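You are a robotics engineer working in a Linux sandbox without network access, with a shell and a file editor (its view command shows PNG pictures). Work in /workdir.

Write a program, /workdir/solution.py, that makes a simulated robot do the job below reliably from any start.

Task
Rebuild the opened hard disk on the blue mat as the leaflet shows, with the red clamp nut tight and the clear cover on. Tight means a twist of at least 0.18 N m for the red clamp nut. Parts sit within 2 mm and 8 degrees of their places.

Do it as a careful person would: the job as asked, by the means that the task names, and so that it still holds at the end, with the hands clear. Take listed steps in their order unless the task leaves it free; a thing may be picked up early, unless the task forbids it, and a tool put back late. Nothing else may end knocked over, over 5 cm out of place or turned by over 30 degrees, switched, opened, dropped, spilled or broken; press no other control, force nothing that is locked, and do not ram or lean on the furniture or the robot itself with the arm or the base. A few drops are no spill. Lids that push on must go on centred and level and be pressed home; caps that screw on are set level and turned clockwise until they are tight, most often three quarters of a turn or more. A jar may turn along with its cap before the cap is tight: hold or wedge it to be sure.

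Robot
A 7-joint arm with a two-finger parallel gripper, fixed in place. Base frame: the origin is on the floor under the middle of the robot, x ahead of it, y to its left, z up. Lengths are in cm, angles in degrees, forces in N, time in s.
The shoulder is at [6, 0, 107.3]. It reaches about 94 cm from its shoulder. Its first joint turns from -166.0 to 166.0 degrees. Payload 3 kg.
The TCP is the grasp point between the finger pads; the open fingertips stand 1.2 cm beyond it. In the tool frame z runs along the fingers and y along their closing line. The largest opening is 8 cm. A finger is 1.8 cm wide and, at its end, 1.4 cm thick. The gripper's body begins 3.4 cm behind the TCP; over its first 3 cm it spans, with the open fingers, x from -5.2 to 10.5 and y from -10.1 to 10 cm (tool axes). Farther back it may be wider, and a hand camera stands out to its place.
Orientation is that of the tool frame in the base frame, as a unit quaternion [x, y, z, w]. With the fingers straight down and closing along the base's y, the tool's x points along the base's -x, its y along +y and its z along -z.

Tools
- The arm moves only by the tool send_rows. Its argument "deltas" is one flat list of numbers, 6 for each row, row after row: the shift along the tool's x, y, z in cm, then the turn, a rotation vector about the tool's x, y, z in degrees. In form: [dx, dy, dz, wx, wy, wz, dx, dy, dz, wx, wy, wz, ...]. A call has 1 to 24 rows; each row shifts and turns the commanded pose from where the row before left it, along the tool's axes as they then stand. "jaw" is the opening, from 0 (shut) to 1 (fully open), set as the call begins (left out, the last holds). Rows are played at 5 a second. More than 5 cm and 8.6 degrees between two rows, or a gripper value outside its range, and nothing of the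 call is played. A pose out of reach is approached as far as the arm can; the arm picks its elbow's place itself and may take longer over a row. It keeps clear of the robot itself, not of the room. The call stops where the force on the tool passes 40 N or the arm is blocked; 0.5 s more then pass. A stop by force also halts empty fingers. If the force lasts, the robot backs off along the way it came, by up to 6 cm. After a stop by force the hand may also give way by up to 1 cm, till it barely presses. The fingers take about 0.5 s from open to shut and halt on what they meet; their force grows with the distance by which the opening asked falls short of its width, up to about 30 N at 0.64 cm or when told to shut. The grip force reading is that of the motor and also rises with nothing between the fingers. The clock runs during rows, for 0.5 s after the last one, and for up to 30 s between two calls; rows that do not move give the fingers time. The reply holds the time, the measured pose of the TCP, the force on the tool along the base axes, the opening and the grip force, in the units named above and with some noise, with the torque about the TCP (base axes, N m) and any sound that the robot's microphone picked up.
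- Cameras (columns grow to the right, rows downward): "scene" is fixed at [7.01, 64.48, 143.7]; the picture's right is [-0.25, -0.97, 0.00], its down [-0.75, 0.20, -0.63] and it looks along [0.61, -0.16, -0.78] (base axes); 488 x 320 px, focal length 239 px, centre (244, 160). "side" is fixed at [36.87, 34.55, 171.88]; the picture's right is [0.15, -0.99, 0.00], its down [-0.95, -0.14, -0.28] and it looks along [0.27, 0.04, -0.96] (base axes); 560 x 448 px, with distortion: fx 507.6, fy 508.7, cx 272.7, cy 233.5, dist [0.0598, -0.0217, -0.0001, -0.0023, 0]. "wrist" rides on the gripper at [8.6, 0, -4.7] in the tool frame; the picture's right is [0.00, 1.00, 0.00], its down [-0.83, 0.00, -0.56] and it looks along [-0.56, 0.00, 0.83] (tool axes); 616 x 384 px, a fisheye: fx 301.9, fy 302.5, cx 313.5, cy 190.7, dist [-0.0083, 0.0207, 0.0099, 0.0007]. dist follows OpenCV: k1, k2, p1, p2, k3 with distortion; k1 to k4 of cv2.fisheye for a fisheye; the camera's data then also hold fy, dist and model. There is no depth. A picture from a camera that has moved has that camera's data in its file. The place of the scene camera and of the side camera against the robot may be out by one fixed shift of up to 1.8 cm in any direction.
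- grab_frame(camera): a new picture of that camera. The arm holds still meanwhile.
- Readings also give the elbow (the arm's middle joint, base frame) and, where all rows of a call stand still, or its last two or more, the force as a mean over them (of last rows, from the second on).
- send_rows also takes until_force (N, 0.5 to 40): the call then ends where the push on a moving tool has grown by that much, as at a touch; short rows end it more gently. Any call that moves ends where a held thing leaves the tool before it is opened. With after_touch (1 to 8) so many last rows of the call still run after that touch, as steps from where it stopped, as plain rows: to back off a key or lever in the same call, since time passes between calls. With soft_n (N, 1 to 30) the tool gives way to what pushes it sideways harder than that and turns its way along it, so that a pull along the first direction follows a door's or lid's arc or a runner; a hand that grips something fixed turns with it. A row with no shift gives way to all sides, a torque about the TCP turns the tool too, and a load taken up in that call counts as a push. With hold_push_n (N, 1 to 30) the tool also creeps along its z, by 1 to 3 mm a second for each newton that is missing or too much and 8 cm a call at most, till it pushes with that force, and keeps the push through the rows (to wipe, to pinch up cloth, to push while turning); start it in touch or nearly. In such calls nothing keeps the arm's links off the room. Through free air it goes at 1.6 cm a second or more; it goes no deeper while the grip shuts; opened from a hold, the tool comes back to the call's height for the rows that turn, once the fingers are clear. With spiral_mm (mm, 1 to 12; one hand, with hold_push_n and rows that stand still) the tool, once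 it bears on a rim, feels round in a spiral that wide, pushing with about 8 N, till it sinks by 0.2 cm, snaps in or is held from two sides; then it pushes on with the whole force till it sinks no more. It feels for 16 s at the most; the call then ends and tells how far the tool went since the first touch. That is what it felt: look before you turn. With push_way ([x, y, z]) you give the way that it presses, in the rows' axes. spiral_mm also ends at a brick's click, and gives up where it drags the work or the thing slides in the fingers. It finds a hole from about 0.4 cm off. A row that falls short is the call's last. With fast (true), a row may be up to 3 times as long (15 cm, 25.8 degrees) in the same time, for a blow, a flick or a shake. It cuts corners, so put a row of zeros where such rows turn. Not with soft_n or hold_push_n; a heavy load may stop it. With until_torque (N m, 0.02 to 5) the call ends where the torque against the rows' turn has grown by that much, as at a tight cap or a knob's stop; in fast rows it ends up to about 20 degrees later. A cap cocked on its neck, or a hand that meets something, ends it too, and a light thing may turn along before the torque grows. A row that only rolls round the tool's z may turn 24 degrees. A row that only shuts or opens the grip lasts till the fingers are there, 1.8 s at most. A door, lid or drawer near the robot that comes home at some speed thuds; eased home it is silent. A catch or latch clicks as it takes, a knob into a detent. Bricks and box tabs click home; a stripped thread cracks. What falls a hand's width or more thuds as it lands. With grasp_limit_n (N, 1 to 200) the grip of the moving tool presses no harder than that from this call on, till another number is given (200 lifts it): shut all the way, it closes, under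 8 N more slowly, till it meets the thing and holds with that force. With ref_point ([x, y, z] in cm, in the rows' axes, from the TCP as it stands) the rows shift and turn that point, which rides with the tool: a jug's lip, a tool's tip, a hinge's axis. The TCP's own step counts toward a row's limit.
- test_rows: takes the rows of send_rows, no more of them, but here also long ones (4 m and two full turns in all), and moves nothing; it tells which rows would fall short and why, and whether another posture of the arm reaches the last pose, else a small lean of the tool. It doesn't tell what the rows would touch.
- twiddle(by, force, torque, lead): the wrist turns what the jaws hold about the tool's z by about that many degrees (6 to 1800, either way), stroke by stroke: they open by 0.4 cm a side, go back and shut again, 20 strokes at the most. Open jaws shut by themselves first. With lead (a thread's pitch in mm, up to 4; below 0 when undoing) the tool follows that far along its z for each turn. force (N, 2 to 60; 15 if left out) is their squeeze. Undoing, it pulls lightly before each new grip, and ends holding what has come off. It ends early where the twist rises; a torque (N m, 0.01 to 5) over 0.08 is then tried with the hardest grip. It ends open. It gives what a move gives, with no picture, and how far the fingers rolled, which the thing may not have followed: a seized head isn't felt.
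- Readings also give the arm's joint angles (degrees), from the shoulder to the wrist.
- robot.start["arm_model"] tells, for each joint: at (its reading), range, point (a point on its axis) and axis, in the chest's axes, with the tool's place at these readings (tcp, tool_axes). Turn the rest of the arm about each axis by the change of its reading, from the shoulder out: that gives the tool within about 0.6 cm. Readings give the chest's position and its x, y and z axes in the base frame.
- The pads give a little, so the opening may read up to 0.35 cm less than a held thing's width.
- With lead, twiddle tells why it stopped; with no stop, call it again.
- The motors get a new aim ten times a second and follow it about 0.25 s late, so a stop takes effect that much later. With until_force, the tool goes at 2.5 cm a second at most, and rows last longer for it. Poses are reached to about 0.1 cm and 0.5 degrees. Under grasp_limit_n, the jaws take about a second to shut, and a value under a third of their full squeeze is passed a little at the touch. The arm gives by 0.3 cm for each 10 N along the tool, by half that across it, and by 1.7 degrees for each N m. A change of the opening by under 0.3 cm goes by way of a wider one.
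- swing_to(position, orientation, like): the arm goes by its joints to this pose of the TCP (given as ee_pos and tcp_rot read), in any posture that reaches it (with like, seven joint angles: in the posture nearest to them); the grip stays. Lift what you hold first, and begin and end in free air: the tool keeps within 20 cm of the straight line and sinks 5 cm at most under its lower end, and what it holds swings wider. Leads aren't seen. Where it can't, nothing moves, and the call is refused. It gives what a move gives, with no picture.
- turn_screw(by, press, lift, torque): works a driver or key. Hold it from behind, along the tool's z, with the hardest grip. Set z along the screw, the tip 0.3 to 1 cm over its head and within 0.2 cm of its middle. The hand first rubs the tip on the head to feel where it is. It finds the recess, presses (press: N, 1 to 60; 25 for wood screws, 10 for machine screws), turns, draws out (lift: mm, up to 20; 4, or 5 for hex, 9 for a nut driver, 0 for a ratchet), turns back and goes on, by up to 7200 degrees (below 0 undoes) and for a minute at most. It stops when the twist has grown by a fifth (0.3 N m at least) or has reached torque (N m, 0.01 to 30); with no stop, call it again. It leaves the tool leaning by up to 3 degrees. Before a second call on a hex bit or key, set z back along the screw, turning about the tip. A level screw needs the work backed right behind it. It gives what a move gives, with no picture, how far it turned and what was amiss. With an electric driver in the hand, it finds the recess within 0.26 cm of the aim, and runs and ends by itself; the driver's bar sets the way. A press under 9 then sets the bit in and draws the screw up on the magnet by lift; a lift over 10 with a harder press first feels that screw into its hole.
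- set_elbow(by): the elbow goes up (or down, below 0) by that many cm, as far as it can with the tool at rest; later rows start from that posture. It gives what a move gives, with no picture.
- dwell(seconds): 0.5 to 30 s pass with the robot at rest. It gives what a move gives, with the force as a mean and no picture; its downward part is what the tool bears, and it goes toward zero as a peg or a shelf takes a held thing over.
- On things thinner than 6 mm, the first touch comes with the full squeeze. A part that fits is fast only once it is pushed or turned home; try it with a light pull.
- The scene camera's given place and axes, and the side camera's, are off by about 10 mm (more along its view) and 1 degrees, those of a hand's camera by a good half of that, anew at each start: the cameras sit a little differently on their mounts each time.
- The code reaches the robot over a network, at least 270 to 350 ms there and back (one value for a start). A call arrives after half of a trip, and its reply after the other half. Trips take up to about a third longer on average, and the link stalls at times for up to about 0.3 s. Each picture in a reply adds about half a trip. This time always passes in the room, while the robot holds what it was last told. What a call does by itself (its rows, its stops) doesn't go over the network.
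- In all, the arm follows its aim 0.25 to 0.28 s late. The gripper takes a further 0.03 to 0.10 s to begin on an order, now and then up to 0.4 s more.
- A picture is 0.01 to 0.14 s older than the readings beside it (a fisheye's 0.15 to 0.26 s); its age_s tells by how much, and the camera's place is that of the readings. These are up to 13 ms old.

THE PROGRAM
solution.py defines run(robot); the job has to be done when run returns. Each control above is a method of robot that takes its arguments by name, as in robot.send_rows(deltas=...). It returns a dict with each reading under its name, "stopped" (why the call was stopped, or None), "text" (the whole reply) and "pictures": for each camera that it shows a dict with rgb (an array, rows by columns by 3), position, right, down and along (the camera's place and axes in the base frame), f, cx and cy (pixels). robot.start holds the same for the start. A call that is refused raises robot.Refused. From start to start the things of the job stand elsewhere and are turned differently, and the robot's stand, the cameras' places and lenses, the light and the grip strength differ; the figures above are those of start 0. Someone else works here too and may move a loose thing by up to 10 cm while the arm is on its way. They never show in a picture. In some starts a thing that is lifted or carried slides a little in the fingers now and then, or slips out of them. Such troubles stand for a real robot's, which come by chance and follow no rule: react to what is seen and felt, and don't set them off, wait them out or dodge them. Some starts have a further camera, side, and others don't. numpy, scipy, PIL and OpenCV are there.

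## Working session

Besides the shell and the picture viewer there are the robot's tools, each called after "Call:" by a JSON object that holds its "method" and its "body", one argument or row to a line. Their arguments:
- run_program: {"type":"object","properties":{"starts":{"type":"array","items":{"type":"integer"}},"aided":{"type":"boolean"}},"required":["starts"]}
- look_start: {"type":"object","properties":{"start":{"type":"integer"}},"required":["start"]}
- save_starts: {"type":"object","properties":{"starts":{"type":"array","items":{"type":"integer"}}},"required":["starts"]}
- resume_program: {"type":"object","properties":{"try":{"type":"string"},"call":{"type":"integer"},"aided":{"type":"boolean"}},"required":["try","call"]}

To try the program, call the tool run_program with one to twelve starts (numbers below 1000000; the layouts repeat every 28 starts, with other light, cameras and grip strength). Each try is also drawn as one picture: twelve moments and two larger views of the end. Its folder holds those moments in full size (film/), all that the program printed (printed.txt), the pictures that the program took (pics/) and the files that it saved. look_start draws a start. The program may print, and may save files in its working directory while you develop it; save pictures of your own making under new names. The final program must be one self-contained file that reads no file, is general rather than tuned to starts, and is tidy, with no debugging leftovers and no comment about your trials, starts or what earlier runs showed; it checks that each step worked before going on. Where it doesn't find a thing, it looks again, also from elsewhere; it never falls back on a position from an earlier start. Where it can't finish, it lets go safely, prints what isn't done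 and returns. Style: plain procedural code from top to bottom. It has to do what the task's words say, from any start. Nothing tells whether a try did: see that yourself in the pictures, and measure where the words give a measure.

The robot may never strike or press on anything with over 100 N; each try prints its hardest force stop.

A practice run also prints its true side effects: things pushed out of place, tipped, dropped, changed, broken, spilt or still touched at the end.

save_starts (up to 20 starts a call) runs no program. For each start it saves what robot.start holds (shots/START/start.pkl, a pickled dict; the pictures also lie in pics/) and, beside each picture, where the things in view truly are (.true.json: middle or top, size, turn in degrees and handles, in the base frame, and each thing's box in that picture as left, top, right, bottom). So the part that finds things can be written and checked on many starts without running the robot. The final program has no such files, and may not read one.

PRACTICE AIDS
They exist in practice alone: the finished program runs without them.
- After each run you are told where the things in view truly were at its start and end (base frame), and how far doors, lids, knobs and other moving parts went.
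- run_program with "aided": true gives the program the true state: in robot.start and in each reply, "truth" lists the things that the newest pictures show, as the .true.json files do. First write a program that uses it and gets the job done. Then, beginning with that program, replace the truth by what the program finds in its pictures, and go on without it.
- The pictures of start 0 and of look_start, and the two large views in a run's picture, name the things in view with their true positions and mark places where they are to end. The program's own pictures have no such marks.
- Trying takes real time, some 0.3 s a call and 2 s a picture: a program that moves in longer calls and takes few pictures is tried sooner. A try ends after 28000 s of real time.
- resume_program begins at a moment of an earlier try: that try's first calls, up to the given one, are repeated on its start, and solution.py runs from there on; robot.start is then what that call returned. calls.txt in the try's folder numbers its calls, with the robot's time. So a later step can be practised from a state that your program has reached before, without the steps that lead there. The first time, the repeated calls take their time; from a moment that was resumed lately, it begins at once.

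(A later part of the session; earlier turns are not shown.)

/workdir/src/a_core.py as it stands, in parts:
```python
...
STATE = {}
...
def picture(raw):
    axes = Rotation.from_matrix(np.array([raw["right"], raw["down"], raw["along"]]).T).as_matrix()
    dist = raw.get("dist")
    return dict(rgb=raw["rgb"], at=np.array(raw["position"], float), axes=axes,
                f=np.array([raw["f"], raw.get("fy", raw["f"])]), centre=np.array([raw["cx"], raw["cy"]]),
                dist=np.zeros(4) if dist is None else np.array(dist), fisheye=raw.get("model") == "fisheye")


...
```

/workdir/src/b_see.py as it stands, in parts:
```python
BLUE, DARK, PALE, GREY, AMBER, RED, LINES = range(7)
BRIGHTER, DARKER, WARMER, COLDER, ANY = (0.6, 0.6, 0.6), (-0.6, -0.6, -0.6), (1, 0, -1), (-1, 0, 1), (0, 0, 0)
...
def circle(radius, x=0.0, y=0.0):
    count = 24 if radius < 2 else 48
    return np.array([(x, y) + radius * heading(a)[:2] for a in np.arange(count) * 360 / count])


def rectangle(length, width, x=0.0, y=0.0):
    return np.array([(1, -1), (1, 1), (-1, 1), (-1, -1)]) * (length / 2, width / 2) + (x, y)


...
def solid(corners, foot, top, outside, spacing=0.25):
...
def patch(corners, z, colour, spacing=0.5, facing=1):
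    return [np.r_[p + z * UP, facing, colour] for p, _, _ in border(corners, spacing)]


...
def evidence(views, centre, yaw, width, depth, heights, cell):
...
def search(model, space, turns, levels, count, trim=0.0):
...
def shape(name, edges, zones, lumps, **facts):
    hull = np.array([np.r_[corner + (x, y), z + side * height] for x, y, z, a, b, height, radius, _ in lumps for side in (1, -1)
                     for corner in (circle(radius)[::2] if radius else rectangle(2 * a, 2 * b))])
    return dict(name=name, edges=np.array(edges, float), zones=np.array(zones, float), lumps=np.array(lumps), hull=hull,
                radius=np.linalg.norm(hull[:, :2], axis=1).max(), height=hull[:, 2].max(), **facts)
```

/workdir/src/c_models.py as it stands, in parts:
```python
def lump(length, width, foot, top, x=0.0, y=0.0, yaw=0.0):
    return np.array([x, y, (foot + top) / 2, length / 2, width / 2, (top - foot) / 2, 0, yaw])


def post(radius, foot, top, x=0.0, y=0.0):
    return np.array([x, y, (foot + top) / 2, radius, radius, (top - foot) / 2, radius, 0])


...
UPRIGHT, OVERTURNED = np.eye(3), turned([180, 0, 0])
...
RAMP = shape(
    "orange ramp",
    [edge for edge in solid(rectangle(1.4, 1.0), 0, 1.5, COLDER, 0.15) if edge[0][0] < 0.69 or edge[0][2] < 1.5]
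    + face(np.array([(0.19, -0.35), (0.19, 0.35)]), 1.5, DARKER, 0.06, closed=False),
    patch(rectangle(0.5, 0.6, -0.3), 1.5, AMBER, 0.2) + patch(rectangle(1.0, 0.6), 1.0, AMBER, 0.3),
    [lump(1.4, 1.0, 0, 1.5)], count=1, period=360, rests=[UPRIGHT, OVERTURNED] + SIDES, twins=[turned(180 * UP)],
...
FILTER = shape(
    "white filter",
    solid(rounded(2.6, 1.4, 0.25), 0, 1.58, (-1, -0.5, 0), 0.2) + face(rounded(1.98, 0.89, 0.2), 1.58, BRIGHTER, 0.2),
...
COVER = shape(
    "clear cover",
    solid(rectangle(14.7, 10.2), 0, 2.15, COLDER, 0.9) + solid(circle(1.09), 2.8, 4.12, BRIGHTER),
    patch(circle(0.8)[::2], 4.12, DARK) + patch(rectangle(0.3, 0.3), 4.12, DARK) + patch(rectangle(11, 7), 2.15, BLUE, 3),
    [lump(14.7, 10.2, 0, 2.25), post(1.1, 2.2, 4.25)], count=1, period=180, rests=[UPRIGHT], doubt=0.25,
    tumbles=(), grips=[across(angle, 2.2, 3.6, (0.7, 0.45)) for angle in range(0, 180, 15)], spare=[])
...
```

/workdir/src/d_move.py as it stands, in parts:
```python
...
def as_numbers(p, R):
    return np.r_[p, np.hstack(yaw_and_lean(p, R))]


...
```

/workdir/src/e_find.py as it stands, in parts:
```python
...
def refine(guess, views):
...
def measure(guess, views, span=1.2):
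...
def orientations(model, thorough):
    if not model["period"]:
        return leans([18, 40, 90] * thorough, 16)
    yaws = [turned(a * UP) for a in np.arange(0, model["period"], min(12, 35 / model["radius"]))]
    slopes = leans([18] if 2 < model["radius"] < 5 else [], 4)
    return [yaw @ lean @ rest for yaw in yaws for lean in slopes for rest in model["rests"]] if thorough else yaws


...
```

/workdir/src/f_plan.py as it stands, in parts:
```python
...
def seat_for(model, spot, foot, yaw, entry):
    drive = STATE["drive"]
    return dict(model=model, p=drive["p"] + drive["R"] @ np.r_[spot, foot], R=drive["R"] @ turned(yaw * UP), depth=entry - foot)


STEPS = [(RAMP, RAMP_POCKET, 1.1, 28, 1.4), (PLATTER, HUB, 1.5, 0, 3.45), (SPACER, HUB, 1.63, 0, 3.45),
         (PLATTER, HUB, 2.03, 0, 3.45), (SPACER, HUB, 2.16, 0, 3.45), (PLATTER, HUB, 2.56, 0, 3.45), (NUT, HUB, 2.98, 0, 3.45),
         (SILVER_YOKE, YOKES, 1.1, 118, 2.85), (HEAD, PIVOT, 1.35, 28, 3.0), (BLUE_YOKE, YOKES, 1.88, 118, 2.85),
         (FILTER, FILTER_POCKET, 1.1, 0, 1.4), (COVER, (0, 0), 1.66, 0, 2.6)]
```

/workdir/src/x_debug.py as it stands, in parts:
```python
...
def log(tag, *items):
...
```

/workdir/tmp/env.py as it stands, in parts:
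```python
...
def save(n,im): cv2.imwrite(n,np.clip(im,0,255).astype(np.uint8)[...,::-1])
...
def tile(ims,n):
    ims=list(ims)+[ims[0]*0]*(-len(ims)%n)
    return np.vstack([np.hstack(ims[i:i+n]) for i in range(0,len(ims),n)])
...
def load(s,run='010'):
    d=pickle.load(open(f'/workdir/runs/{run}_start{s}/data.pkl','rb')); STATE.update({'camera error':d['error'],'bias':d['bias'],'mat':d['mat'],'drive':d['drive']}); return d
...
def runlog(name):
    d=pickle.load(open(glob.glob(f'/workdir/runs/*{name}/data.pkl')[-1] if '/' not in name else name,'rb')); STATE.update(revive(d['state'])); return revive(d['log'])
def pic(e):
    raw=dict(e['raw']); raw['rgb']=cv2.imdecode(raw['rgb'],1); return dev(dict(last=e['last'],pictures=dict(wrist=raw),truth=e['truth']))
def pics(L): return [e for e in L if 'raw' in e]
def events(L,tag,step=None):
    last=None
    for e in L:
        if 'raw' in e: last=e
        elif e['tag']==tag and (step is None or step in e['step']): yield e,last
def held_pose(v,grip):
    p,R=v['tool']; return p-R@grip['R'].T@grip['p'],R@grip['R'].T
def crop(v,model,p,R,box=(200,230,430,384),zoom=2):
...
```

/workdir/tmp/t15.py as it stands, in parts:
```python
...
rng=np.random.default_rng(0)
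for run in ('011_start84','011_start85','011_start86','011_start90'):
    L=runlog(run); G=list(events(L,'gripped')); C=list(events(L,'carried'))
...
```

```bash
cd /workdir; cat > tmp/lg.sh <<'E'
#!/bin/sh
# condensed log: drop routine lines
grep -v -E ": (hover q 0\.[5-9]|inspected q 0\.[6-9].\*(0\.[7-9]|1).* d \[-?0\.0. -?0\.0. -?0\.0.\]|seated q 0\.[4-9].\*(0\.[6-9]|1).* d \[-?0\.0. -?0\.0. -?0\.0.\] r \[-?[012] -?[012] -?[0-3]\]|gripped|lowered \[-?0\.0. -?0\.0. -?0\.0.\])" runs/$1/log.txt | sed 's/ F \[.*//' | cut -c1-${2:-170}
E
chmod +x tmp/lg.sh; tmp/lg.sh 016_start113; echo; tmp/lg.sh 016_start97 | grep -A30 "head st"; echo;  tmp/lg.sh 016_start107 | sed -n '1,8p;/clear co/p'
```

```text
58 #28 p13 None: found 12 
99 #34 p16 orange r: plan orang fit 1.9(1.0 0.2 0.7) w1.0 L0.00 lean 0/0 tilt 0 
117 #44 p19 orange r: carried still 0.57 slid 0.57 n 4 [-0.04 0.01 0.04] [0.01 0.11 0.04] TRUE [-0.03 0.09 -0.24] tilt -0 gap 0.96
126 #50 p19 orange r: lowered [0.11 0.02 0.00] gap 0.96
147 #62 p24 platter: plan platt fit 2.7(0.0 0.0 2.7) w6.5 L0.30 lean 0/0 tilt 0 
174 #71 p27 platter: carried still 0.89 slid 0.91 n 51 [-0.02 0.02 -0.00] [-0.19 -0.09 -0.00] TRUE [0.01 -0.04 -0.03] tilt -0 gap 6.41
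185 #77 p27 platter: lowered [0.03 -0.02 0.13] gap 6.41
209 #90 p32 spacer r: plan space fit 1.8(0.0 0.0 1.8) w2.9 L0.30 lean 0/0 tilt 0 
230 #102 p35 spacer r: carried still 0.83 slid 0.79 n 32 [-0.09 0.01 0.05] [-0.04 0.16 0.00] TRUE [-0.10 -0.08 -0.06] tilt -0 gap 2.82
260 #116 p40 platter: plan platt fit 1.7(1.0 0.0 0.7) w6.5 L0.00 lean 0/0 tilt 0 
278 #125 p43 platter: carried still 0.73 slid 0.85 n 48 [0.05 0.01 -0.00] [-0.15 -0.30 -0.00] TRUE [0.01 -0.07 -0.09] tilt 1 gap 6.38
311 #143 p48 spacer r: plan space fit 1.8(0.0 0.0 1.8) w2.9 L0.30 lean 0/0 tilt 0 
327 #152 p51 spacer r: carried still 0.82 slid 0.84 n 33 [-0.15 0.00 0.10] [-0.01 -0.55 -0.00] TRUE [0.01 -0.07 -0.10] tilt -0 gap 2.83
360 #170 p56 platter: plan platt fit 1.1(1.0 0.0 0.1) w6.5 L0.00 lean 0/0 tilt 0 
381 #182 p59 platter: carried still 0.71 slid 0.73 n 43 [-0.02 -0.01 0.05] [-0.07 -0.38 -0.00] TRUE [-0.05 -0.09 -0.10] tilt -0 gap 6.37
413 #200 p64 red clam: plan red c fit 0.0(0.0 0.0 0.0) w3.0 L0.00 lean 0/0 tilt 0 
428 #209 p67 red clam: carried still 0.77 slid 0.77 n 36 [-0.04 -0.00 0.06] [-0.05 -0.50 -0.00] TRUE [-0.03 -0.06 -0.03] tilt 1 gap 2.92
516 #225 p69 red clam: twiddle [-0.00 -0.04 -0.06] fingers rolled: 900.0 strokes: 7
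541 #226 p69 red clam: twiddle [-0.00 -0.06 -0.09] fingers rolled: 199.0 strokes: 4 stopped: the twist at the wrist rose to the torque asked for
549 #231 p71 red clam: seated q 0.84*1.00 d [0.02 -0.02 -0.29] r [-0 -0 0] 
562 #237 p74 silver y: plan silve fit 8.0(2.7 0.4 5.0) w4.6 L0.45 lean 9/9 tilt 0 
582 #247 p77 silver y: carried still 0.90 slid 0.87 n 54 [-0.02 0.02 0.00] [0.02 -0.08 0.07] TRUE [0.04 -0.03 -0.04] tilt -0 gap 4.56
600 #257 p79 silver y: seated q 0.73*0.79 d [-0.01 -0.02 -0.12] r [0 -0 -0] 
611 #263 p82 head sta: plan head  fit 2.3(0.0 0.1 2.2) w1.6 L0.00 lean 0/0 tilt 0 
636 #275 p85 head sta: carried still 0.86 slid 0.88 n 51 [0.05 -0.03 -0.04] [-0.28 0.20 0.25] TRUE [0.08 -0.04 -0.04] tilt 1 gap 1.54
670 #293 p90 blue yok: plan blue  fit 3.6(0.0 0.2 3.4) w4.6 L0.30 lean 0/0 tilt 0 
690 #305 p93 blue yok: carried still 0.90 slid 0.92 n 45 [0.01 -0.00 -0.01] [-0.01 0.21 0.01] TRUE [0.12 -0.09 -0.06] tilt 1 gap 4.54
720 #323 p98 white fi: plan white fit 10.7(5.5 0.2 4.9) w1.4 L0.45 lean 15/15 tilt 0 
745 #335 p101 white fi: carried still 0.77 slid 0.85 n 37 [-0.11 -0.01 -0.04] [0.14 0.14 -0.11] TRUE [-0.02 -0.07 -0.15] tilt 1 gap 1.34
753 #341 p101 white fi: lowered [-0.11 -0.04 0.02] gap 1.33
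774 #353 p106 clear co: plan clear fit 0.1(0.1 0.0 0.0) w2.2 L0.00 lean 0/0 tilt 0 
796 #365 p109 clear co: carried still 0.32 slid 0.32 n 49 [0.01 0.00 -0.02] [0.11 0.10 0.01] TRUE [0.01 -0.09 -0.12] tilt -0 gap 2.15
   #370 send_rows stopped in row 7: FORCE at [57.68, 41.35, 81.08]
815 #376 p111 clear co: seated q 0.45*0.57 d [0.05 0.02 0.01] r [0 0 -0] 

609 #264 p82 head sta: plan head  MOVE 1.3(0.9 0.4 0.0) w7.2 L0.00 lean 0/0 tilt 180 
642 #276 p85 head sta: carried still 0.92 slid 0.92 n 70 [0.04 -0.01 -0.03] [-0.01 -0.56 -0.03] TRUE [0.07 0.09 -0.08] tilt 0 gap 7.3
662 #289 p88 head sta: plan head  MOVE -23.1(5.7 0.3 1.4) w1.6 L0.15 lean 24/80 tilt 74 
692 #302 p91 head sta: carried still 0.61 slid 0.58 n 32 [0.13 -0.00 -0.08] [0.02 2.60 0.01] TRUE [-0.27 0.28 0.06] tilt 4 gap 1.52
714 #316 p94 head sta: inspected q 0.32*0.70 d [-0.00 -1.88 -0.11] r [-12 -14 -19] out of reach, approached as far as the arm can: row 2 (row 2: joint 5, 6 at its end (1 
726 #328 p100 head sta: searched 11 out of reach, approached as far as the arm can: row 1 (row 1: joint 5, 6 at its end (1 is at the shoulder); short by 0.5 cm and 4.0 de
761 #334 p103 head sta: plan head  fit 2.4(0.0 0.2 2.2) w1.6 L0.00 lean 0/0 tilt 0 out of reach, approached as far as the arm can: row 3 (row 3: joint 5, 6 at its end (1 
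773 #341 p106 head sta: plan head  fit 5.2(1.0 2.8 1.4) w1.6 L0.00 lean 0/0 tilt 0 out of reach, approached as far as the arm can: row 3 (row 3: joint 5, 6 at its end (1 
784 #348 p109 head sta: plan head  fit 7.9(0.0 5.7 2.2) w1.6 L0.00 lean 0/0 tilt 0 out of reach, approached as far as the arm can: row 3 (row 3: joint 5, 6 at its end (1 
795 #355 p112 head sta: plan head  fit 10.9(0.0 8.7 2.2) w1.6 L0.00 lean 0/0 tilt 0 out of reach, approached as far as the arm can: row 3 (row 3: joint 5, 6 at its end (1
806 #362 p115 head sta: plan head  fit 13.4(1.0 11.0 1.4) w1.6 L0.00 lean 0/0 tilt 0 out of reach, approached as far as the arm can: row 2 (row 2: joint 5, 6 at its end (
816 #369 p118 head sta: plan head  fit 16.3(1.0 13.9 1.4) w1.6 L0.00 lean 0/0 tilt 0 out of reach, approached as far as the arm can: row 3 (row 3: joint 5, 6 at its end (
828 #376 p121 head sta: plan head  fit 19.0(0.0 16.8 2.2) w1.6 L0.00 lean 0/0 tilt 0 out of reach, approached as far as the arm can: row 2 (row 2: joint 5, 6 at its end (
839 #383 p124 head sta: plan head  fit 22.1(0.0 19.9 2.2) w1.6 L0.00 lean 0/0 tilt 0 out of reach, approached as far as the arm can: row 2 (row 2: joint 5, 6 at its end (
850 #390 p127 head sta: plan head  fit 24.8(1.0 22.4 1.4) w1.6 L0.00 lean 0/0 tilt 0 out of reach, approached as far as the arm can: row 3 (row 3: joint 5, 6 at its end (
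861 #397 p130 head sta: inspected q 0.75*0.99 d [0.07 -0.07 0.10] r [0 -0 0] out of reach, approached as far as the arm can: row 2 (row 2: joint 5, 6 at its end (1 is at 
861 #397 p130 head sta: plan head  fit 26.6(1.0 24.2 1.4) w1.6 L0.00 lean 0/0 tilt 0 out of reach, approached as far as the arm can: row 2 (row 2: joint 5, 6 at its end (

50 #28 p13 None: found 12 
90 #34 p16 orange r: plan head  MOVE 2.1(1.6 0.6 0.0) w1.6 L0.00 lean 15/0 tilt 0 
110 #44 p19 orange r: carried still 0.69 slid 0.80 n 36 [0.04 -0.02 0.00] [-0.21 0.16 -0.24] TRUE [-0.03 0.12 -0.19] tilt 1 gap 1.42
128 #56 p22 orange r: inspected q 0.79*0.92 d [0.11 -0.08 -0.05] r [0 -0 -4] 
140 #62 p25 orange r: plan orang fit 1.8(1.0 0.1 0.7) w1.0 L0.00 lean 0/0 tilt 0 
157 #71 p28 orange r: carried still 0.62 slid 0.62 n 5 [0.04 -0.01 0.00] [-0.05 -0.19 -0.10] TRUE [0.16 -0.02 -0.10] tilt -0 gap 0.97
187 #89 p33 platter: plan platt fit 2.8(0.0 0.0 2.8) w6.5 L0.30 lean 0/0 tilt 0 
213 #99 p36 platter: carried still 0.79 slid 0.79 n 46 [-0.01 -0.00 0.03] [-0.03 0.08 0.00] TRUE [-0.05 0.15 -0.04] tilt -0 gap 6.37
753 #364 p115 clear co: plan clear fit 4.2(3.9 0.1 0.2) w2.2 L0.00 lean 19/19 tilt 0 
761 #366 p116 clear co: hover q 0.46*0.94 d [0.00 -0.00 0.00] r [-0 -0 0] 
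773 #374 p118 clear co: carried still 0.52 slid 0.52 n 35 [0.02 -0.00 0.02] [-0.03 -0.12 -0.01] TRUE [0.10 0.09 -0.03] tilt -0 gap 2.19
780 #378 p118 clear co: lowered [-0.03 -0.00 0.12] gap 2.19
791 #385 p120 clear co: seated q 0.47*0.31 d [-0.04 -0.03 -0.02] r [0 -0 0] 
797 #387 p121 clear co: inspected q 0.45*0.41 d [-0.03 -0.02 -0.02] r [0 -0 0] 
820 #399 p127 clear co: searched 11 
868 #411 p133 clear co: searched 11 
916 #423 p139 clear co: searched 11 
```

```bash
cd /workdir; cat > tmp/t17.py <<'E'
exec(open('/workdir/tmp/env.py').read())
L=runlog('016_start97'); P=pics(L)
for i in (0,3,5,8,12,82,85,88,89,90,91,92,93,94,95,101):
    l=P[i]['last']; R=Rotation.from_quat(l['tcp_rot']).as_matrix(); print(i,np.array(l['joint angles']),np.array(l['elbow']),np.array(l['ee_pos']),as_numbers(np.array(l['ee_pos']),R)[3:])
print(P[93]['last']['text'])
st=pickle.load(open('shots/0/start.pkl','rb')); 
for j in st['arm_model']['joints']: print(j)
ims=[cv2.resize(crop(pic(P[i]),None,0,0,(0,0,616,384),1),(462,288)) for i in (91,92,93)]
for run,ii in (('016_start107',(119,120,121)),('016_start113',(109,110,111))):
    L=runlog(run); P=pics(L); seat=seat_for(*STEPS[-1])
    ims+=[cv2.resize(crop(pic(P[i]),COVER,seat['p'],seat['R'],(0,0,616,384),1),(462,288)) for i in ii]
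save('tmp/a.png',tile(ims,3))
E
python3 tmp/t17.py
```

```text
0 [ 42.4  14.7  15.4 120.6  -1.5  57.   13.6] [ 16.25  11.97 135.8 ] [34.16 45.17 92.66] [45.08 -8.49 -8.62]
3 [ 20.5  55.4   4.7  52.1  -9.1  77.2 -19.5] [ 34.54  11.31 118.66] [77.54 28.43 93.6 ] [45.12 -2.09 -6.33]
5 [ 23.7  13.6  12.2 121.6  -5.8  57.   -5.2] [ 19.45   7.76 135.96] [49.15 30.18 92.79] [44.82 -8.4  -8.56]
8 [   1.9   44.3   39.4  105.7  -38.9   44.3 -147.4] [ 32.45   6.25 125.59] [55.62 39.56 81.9 ] [209.66  -0.2    0.3 ]
12 [ 33.1  42.3  16.1  91.4 -35.8  58.7 -52.2] [ 27.52  16.58 125.33] [55.8  45.13 84.45] [119.95  10.06 -17.12]
82 [  -2.5   50.3   39.3   92.3  -38.3   51.7 -158.9] [ 34.73   3.87 122.53] [65.4  34.32 83.17] [210.13   0.     0.  ]
85 [ 28.8  30.3  19.7 127.9 -23.5  25.1 -29.2] [ 24.49  13.53 130.8 ] [39.75 41.63 78.44] [96.65  0.   -0.  ]
88 [  -3.3   29.6   50.8  133.7  -42.9   34.1 -159.1] [ 26.35   5.24 132.05] [37.63 39.38 83.2 ] [240.1    0.14   0.21]
89 [ 88.3  35.8 -42.8 133.6 -69.1 -11.7 102. ] [ 12.5   23.09 129.37] [38.11 41.3  78.88] [24.85 22.62 10.66]
90 [ 91.   40.7 -44.5 134.  -59.6 -15.2  96.4] [ 11.34  25.36 127.53] [38.16 41.38 77.04] [24.48 22.89 10.52]
91 [  82.7   28.6  -22.3  155.3 -158.9   78.9   10.8] [ 11.81  21.3  131.53] [36.96 35.07 81.51] [219.63  62.21  51.71]
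92 [  67.1   26.   -22.5  116.9 -163.9  -32.7  -10.9] [ 16.85  17.81 132.4 ] [35.66 33.91 86.33] [225.01   5.57   4.54]
93 [  68.7   26.5  -24.5  116.8 -161.6  -33.    -5. ] [ 16.64  18.27 132.37] [35.6  34.16 86.27] [217.16   5.21   4.66]
94 [  67.    26.7  -22.1  116.2 -163.4  -32.9    4.1] [ 17.05  18.01 132.05] [35.65 34.4  86.14] [209.97   5.4    4.65]
95 [  67.9   27.   -23.1  115.9 -162.4  -33.1    7. ] [ 16.94  18.04 131.81] [35.58 34.61 86.14] [206.51   5.26   4.65]
101 [  64.5   28.2  -20.8  115.7 -162.5  -32.5   27.5] [ 17.93  18.16 131.55] [36.14 33.94 85.06] [184.71   4.64   4.32]
clock: 711.6
ee_pos: [35.6, 34.16, 86.27]
tcp_rot: [0.946, 0.318, 0.056, -0.024]
force: [-0.2, 0.8, -0.5]
ft_torque: [0.01, -0.01, -0.01]
finger_gap: 7.98
grip_force: 0.0
joint angles: [68.7, 26.5, -24.5, 116.8, -161.6, -33.0, -5.0]
elbow: [16.64, 18.27, 132.37]
out of reach, approached as far as the arm can: row 2 (row 2: joint 5, 6 at its end (1 is at the shoulder); short by 0.5 cm and 8.0 degrees)
joints allow a turn about the tool's z of: [120.0, -200.0]
chest position: [0.0, -0.01, 107.3]
chest axes: [[1.0, 0.0, 0.0], [0.0, 1.0, 0.0], [0.0, 0.0, 1.0]]Traceback (most recent call last):
  File "/workdir/tmp/t17.py", line 7, in <module>
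    for j in st['arm_model']['joints']: print(j)
             ~~~~~~~~~~~~~~~^^^^^^^^^^
KeyError: 'joints'
```

View /workdir/tmp/a.png

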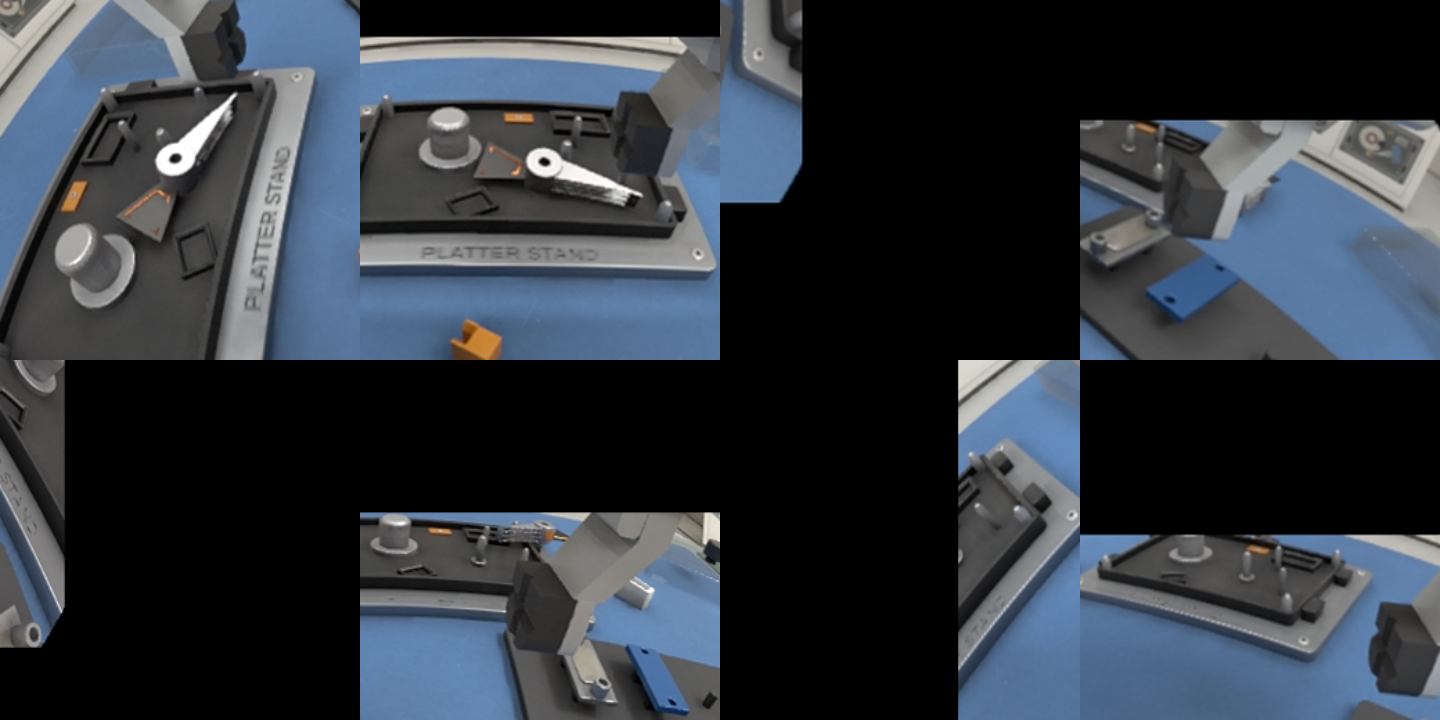

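```bash
cd /workdir; sed -i "s/^for j in st.*/print([(j['range']) for j in st['arm_model']['arm']] if 'arm' in st['arm_model'] else str(st['arm_model'])[:900])/; s/^for i in (0,3,5.*/for i in ():/; /P\[93\]/d" tmp/t17.py; python3 tmp/t17.py
```

```text
{'at': [34.12, -17.02, 0.03, 148.31, 0.01, 48.7, 34.14], 'range': [[-164.0, 164.0], [-99.0, 99.0], [-164.0, 164.0], [6.0, 174.0], [-164.0, 164.0], [-33.0, 179.0], [-209.0, 119.0]], 'point': [[6.0, 0.0, 0.0], [6.0, 0.0, 0.0], [-1.66, -5.19, 30.22], [4.87, -0.76, 32.63], [33.26, 18.49, 13.49], [33.26, 18.49, 13.49], [40.54, 23.43, 2.79]], 'axis': [[0.0, 0.0, 1.0], [-0.5609, 0.8279, 0.0], [-0.2423, -0.1642, 0.9562], [-0.5614, 0.8276, -0.0002], [0.6219, 0.4217, -0.6598], [-0.5613, 0.8276, -0.0001], [0.0002, 0.0, -1.0]], 'slides': [False, False, False, False, False, False, False], 'tcp': [40.54, 23.43, -7.21], 'tool_axes': [[-1.0, 0.0, -0.0002], [0.0, 1.0, 0.0], [0.0002, 0.0, -1.0]]}
```

View /workdir/tmp/a.png

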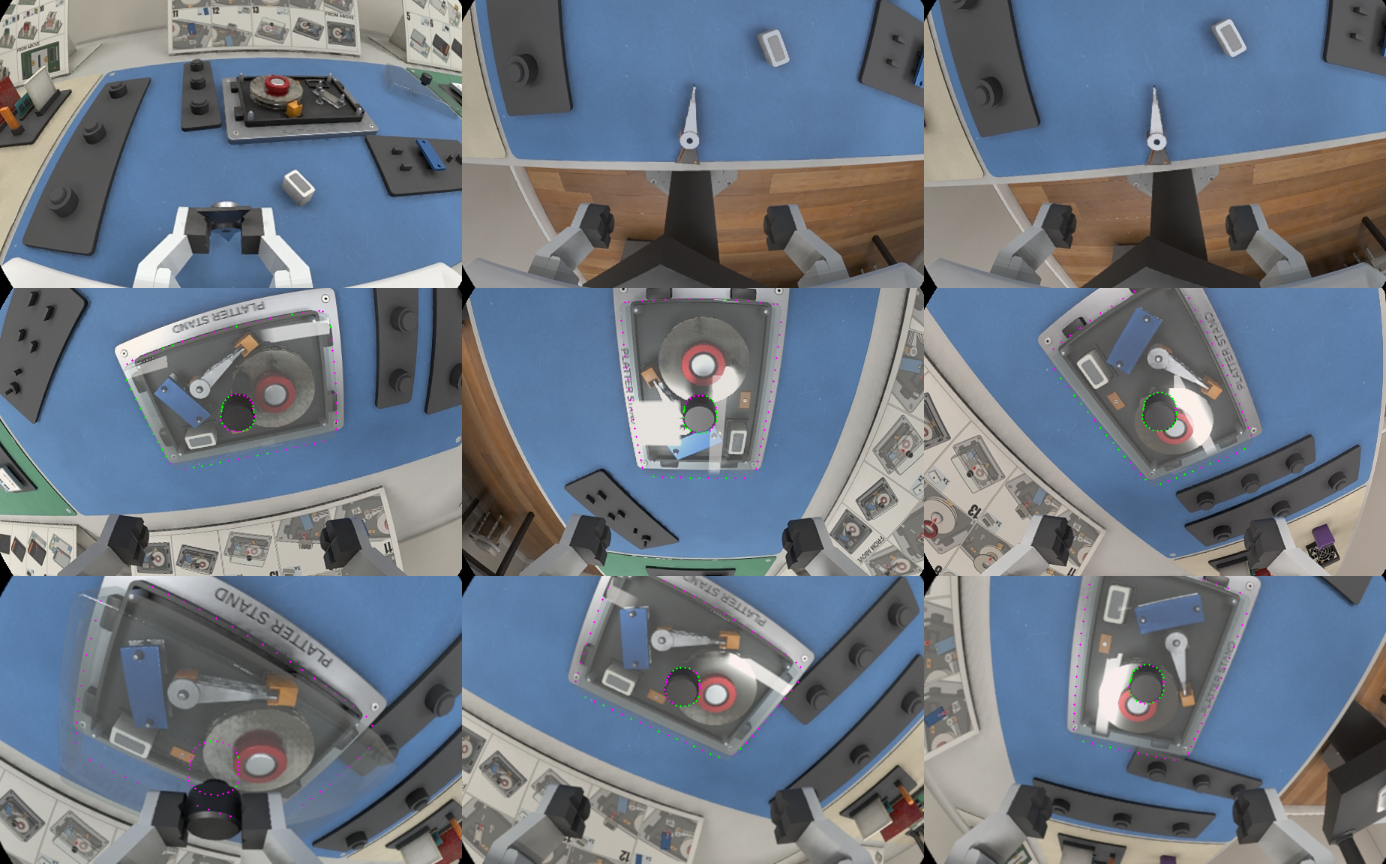

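```bash
cd /workdir; cat > tmp/t18.py <<'E'
exec(open('/workdir/tmp/env.py').read())
import itertools
def cover(sign,blue):
    return shape("clear cover", solid(rectangle(14.7, 10.2), 0, 2.15, sign, 0.9) + solid(circle(1.09), 2.8, 4.12, BRIGHTER),
      patch(circle(0.8)[::2], 4.12, DARK) + patch(rectangle(0.3, 0.3), 4.12, DARK) + patch(rectangle(11, 7), 2.15, BLUE, 3)*blue,
      [lump(14.7, 10.2, 0, 2.25), post(1.1, 2.2, 4.25)], count=1, period=180, rests=[UPRIGHT], doubt=0.25)
M={'cold+blue':cover(COLDER,1),'cold':cover(COLDER,0),'any':cover(ANY,0)}
for run in ('016_start107','016_start113','016_start114','016_start97','011_start85','011_start86'):
    L=runlog(run); P=pics(L); mat=STATE['mat']; V=[pic(e) for e in P[:14]]
    space = evidence(V, mat["p"], mat["yaw"], 72, 46, mat["p"][2] + np.arange(-0.3, 4.7, 0.3), 0.2)
    for k,m in M.items():
        COVER=m
        G=search(m,space,orientations(m,False),mat["p"][2] + np.array([-0.1, 3.7]),3); T=[measure(g,V) for g in G]
        s=' '.join('%.2f:%.2f*%.2f'%(g['score'],t['support'],t['colour']) for g,t in zip(G,T))
        if run[-2:] in ('07','13','14'):
            seat=dict(seat_for(*STEPS[-1]),model=m); W=[pic(e) for e in P if e['step']=='clear cover'][6:8]; t=refine(seat,W); s+=' | seat %.2f*%.2f'%(t['support'],t['colour'])+str(t['p']-seat['p'])
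            W=[pic(e) for e in P if e['step']=='white filter'][-2:]; t=refine(seat,W); s+=' | absent %.2f*%.2f'%(t['support'],t['colour'])
        print(run[-3:],k.ljust(9),T[0]['p'],s,flush=True)
    del space
E
python3 tmp/t18.py
cat > tmp/t19.py <<'E'
exec(open('/workdir/tmp/env.py').read())
ims=[]
for run in ('016_start107','016_start113','016_start114','016_start97'):
    L=runlog(run)
    for e,p in events(L,'grip'):
        if e['model'] is RAMP:
            v=pic(p); g=e['items'][0]; pp,R=held_pose(v,g); im=crop(v,RAMP,pp,R,(255,250,370,360),3); c=cv2.resize(v['clear'][250:360,255:370],None,fx=3,fy=3); im[...,1]+=30*(1-c); ims.append(im)
save('tmp/a.png',tile(ims,4))
E
python3 tmp/t19.py
```

```text
107 cold+blue [85.75 28.78 75.11] 0.43:0.58*0.89 0.25:0.09*0.45 0.18:0.13*0.37 | seat 0.47*0.31[-0.05  0.01 -0.02] | absent 0.14*0.40
107 cold      [69.16 36.79 75.09] 0.49:0.11*0.89 0.45:0.58*0.95 0.30:0.16*0.68 | seat 0.47*0.50[-0.05  0.01 -0.02] | absent 0.14*0.42
107 any       [69.15 36.99 74.66] 0.49:0.41*0.93 0.45:0.72*0.95 0.30:0.16*0.70 | seat 0.73*0.50[-0.07  0.   -0.01] | absent 0.38*0.41
113 cold+blue [72.81 26.66 75.16] 0.43:0.53*0.87 0.22:0.20*0.47 0.21:0.08*0.42 | seat 0.45*0.57[ 0.05 -0.01  0.01] | absent 0.06*0.39
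113 cold      [58.64 40.37 75.02] 0.45:0.06*0.87 0.45:0.53*0.92 0.31:0.14*0.70 | seat 0.45*0.86[ 0.05 -0.01  0.01] | absent 0.06*0.43
113 any       [58.41 40.51 74.69] 0.45:0.35*0.87 0.45:0.59*0.92 0.31:0.22*0.71 | seat 0.66*0.86[ 0.05 -0.01  0.  ] | absent 0.20*0.39
114 cold+blue [78.28 16.19 75.09] 0.38:0.50*0.84 0.26:0.11*0.59 0.21:0.14*0.49 | seat 0.42*0.63[0.02 0.07 0.05] | absent 0.06*0.39
114 cold      [58.45 33.29 75.06] 0.52:0.09*0.90 0.42:0.49*0.99 0.33:0.08*0.67 | seat 0.42*1.00[0.02 0.07 0.05] | absent 0.06*0.50
114 any       [58.46 33.5  74.64] 0.52:0.40*0.93 0.42:0.65*0.99 0.33:0.21*0.69 | seat 0.61*1.00[0.   0.06 0.06] | absent 0.12*0.49
t97 cold+blue [79.82 24.47 75.05] 0.38:0.51*0.89 0.19:0.10*0.66 0.17:0.11*0.29
t97 cold      [58.59 40.39 75.13] 0.48:0.11*0.90 0.42:0.51*1.00 0.27:0.09*0.85
t97 any       [58.36 40.74 74.62] 0.48:0.43*0.92 0.42:0.66*1.00 0.27:0.23*0.85
t85 cold+blue [72.92 26.61 75.05] 0.48:0.53*0.87 0.23:0.15*0.43 0.22:0.16*0.43
t85 cold      [72.92 26.61 75.05] 0.48:0.53*0.87 0.46:0.11*0.84 0.31:0.13*0.49
Still running in the background as job /tmp/bash_jobs.1000/8b0d28b65d12 (pid 4696).
```

View /workdir/tmp/a.png

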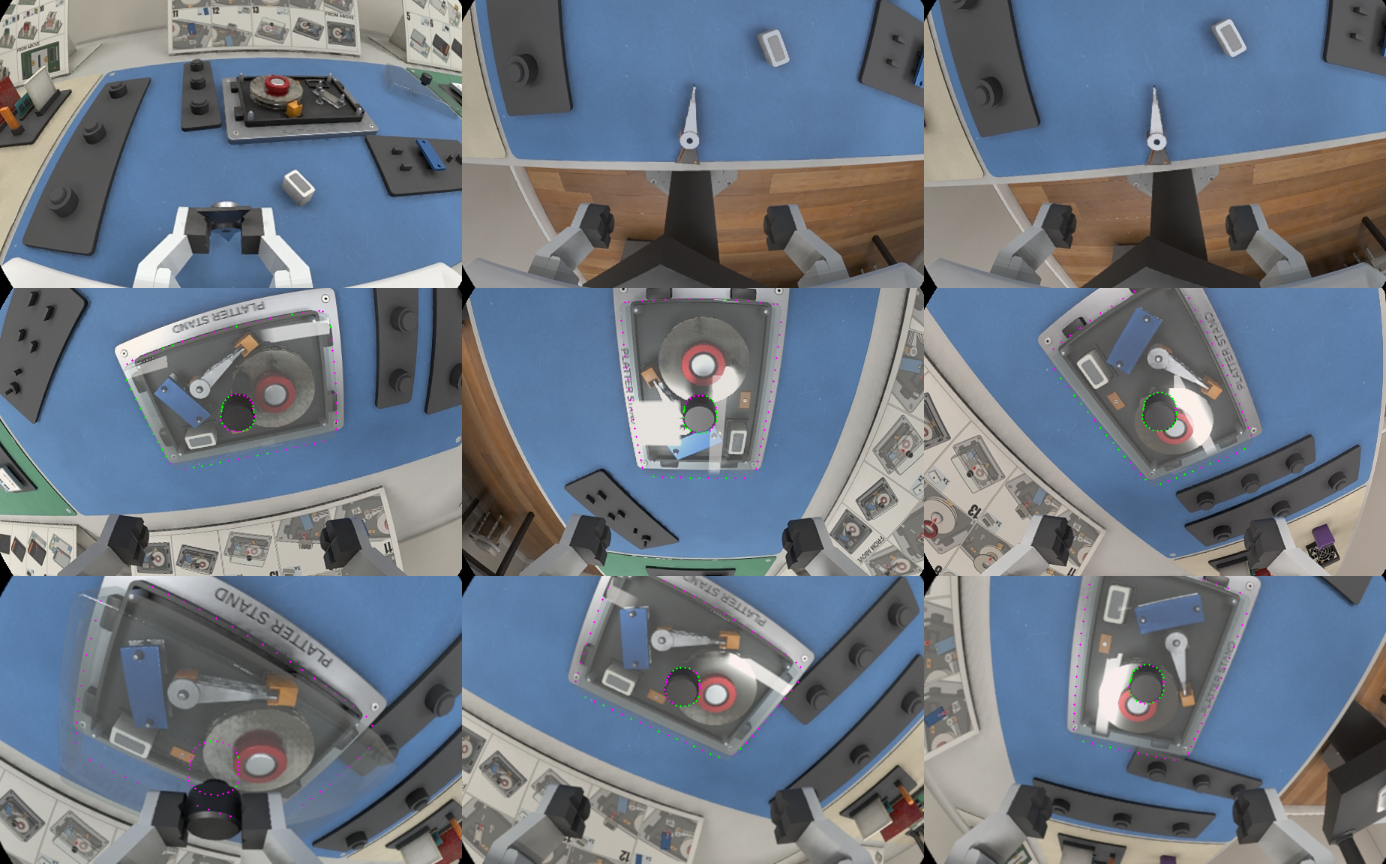

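```bash
cd /workdir; kill -- -$(cat /tmp/bash_jobs.1000/8b0d28b65d12/pid); sleep 1; cat > tmp/t19.py <<'E'
exec(open('/workdir/tmp/env.py').read())
ims=[]
for run in ('016_start107','016_start113','016_start114','016_start97'):
    L=runlog(run)
    for e,p in events(L,'grip'):
        if e['model'] is RAMP:
            v=pic(p); g=e['items'][0]; pp,R=held_pose(v,g); im=crop(v,RAMP,pp,R,(255,230,370,340),3); c=cv2.resize(v['clear'][230:340,255:370],None,fx=3,fy=3); im[...,1]+=30*(1-c); ims.append(im)
save('tmp/a.png',tile(ims,4))
E
python3 tmp/t19.py
```

```text
(no output)
```

View /workdir/tmp/a.png

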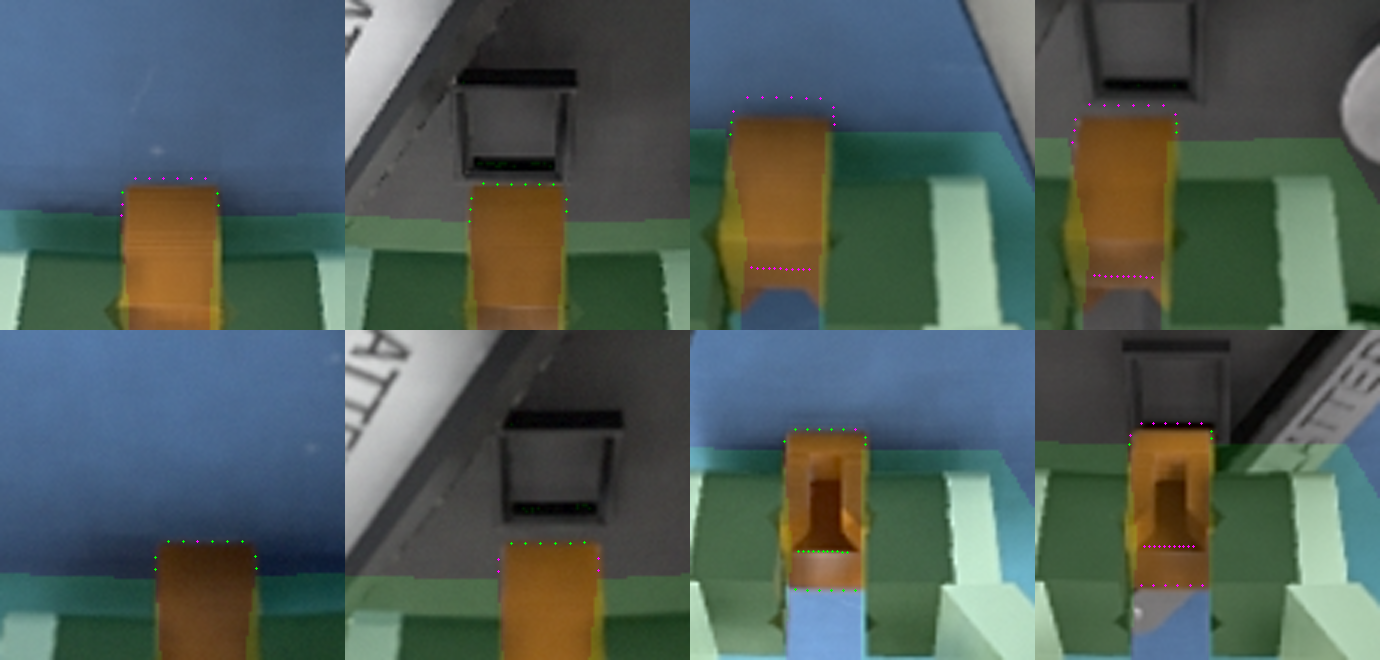

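```bash
cd /workdir; cat > tmp/t20.py <<'E'
exec(open('/workdir/tmp/env.py').read())
for run in ('016_start107','016_start113','016_start114','016_start97'):
    L=runlog(run); P=pics(L); A=[];B=[]
    for e in P:
        v=picture(dict(e['raw'])); l=e['last']; R=Rotation.from_quat(l['tcp_rot']).as_matrix(); p=np.array(l['ee_pos'])+STATE['bias']
        A.append((v['at']-p)@R); B.append(R.T@v['axes'])
    A=np.array(A); B=Rotation.from_matrix(B); m=B.mean(); print(run,STATE['bias'],np.median(A,0),A.std(0),np.abs(A-np.median(A,0)).max(0),m.as_rotvec(degrees=True),(m.inv()*B).as_rotvec(degrees=True).std(0),'first14',A[:14].mean(0),A[:14].std(0))
E
python3 tmp/t20.py; python3 -c "
import pickle,numpy as np
from scipy.spatial.transform import Rotation
np.set_printoptions(precision=3,suppress=True)
for s in (0,1,2,3,10):
    st=pickle.load(open(f'/workdir/shots/{s}/start.pkl','rb')); w=st['pictures']['wrist']; R=Rotation.from_quat(st['tcp_rot']).as_matrix()
    print((np.array(w['position'])-st['ee_pos'])@R, np.array(w['along'])@R, np.array(w['right'])@R)
"
```

```text
016_start107 [ 0.1  -0.   -0.09] [ 8.58  0.   -4.74] [0.02 0.02 0.02] [0.06 0.05 0.08] [-26.81 -26.78  87.13] [0.07 0.06 0.05] first14 [ 8.58  0.   -4.73] [0.02 0.02 0.02]
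016_start113 [-0.07 -0.05 -0.09] [ 8.58  0.01 -4.73] [0.02 0.02 0.02] [0.06 0.07 0.05] [-26.81 -26.89  87.09] [0.07 0.08 0.05] first14 [ 8.58  0.01 -4.73] [0.01 0.02 0.02]
016_start114 [ 0.04  0.05 -0.1 ] [ 8.58  0.   -4.78] [0.02 0.02 0.02] [0.05 0.05 0.06] [-26.8  -26.75  87.07] [0.07 0.06 0.06] first14 [ 8.58  0.01 -4.78] [0.02 0.01 0.02]
016_start97 [ 0.05  0.05 -0.05] [ 8.57  0.01 -4.72] [0.02 0.02 0.02] [0.06 0.06 0.05] [-26.86 -26.8   87.02] [0.06 0.06 0.07] first14 [ 8.57  0.   -4.73] [0.01 0.02 0.02]
[ 8.61  0.1  -4.65] [-0.563 -0.001  0.827] [-0.001  1.     0.001]
[ 8.63  0.12 -4.65] [-0.562 -0.001  0.827] [-0.001  1.     0.001]
[ 8.65  0.02 -4.64] [-0.563  0.     0.827] [0.001 1.    0.   ]
[ 8.64  0.   -4.68] [-0.562  0.001  0.827] [ 0.001  1.    -0.   ]
[ 8.61 -0.06 -4.65] [-0.561  0.     0.828] [ 0.001  1.    -0.   ]
```

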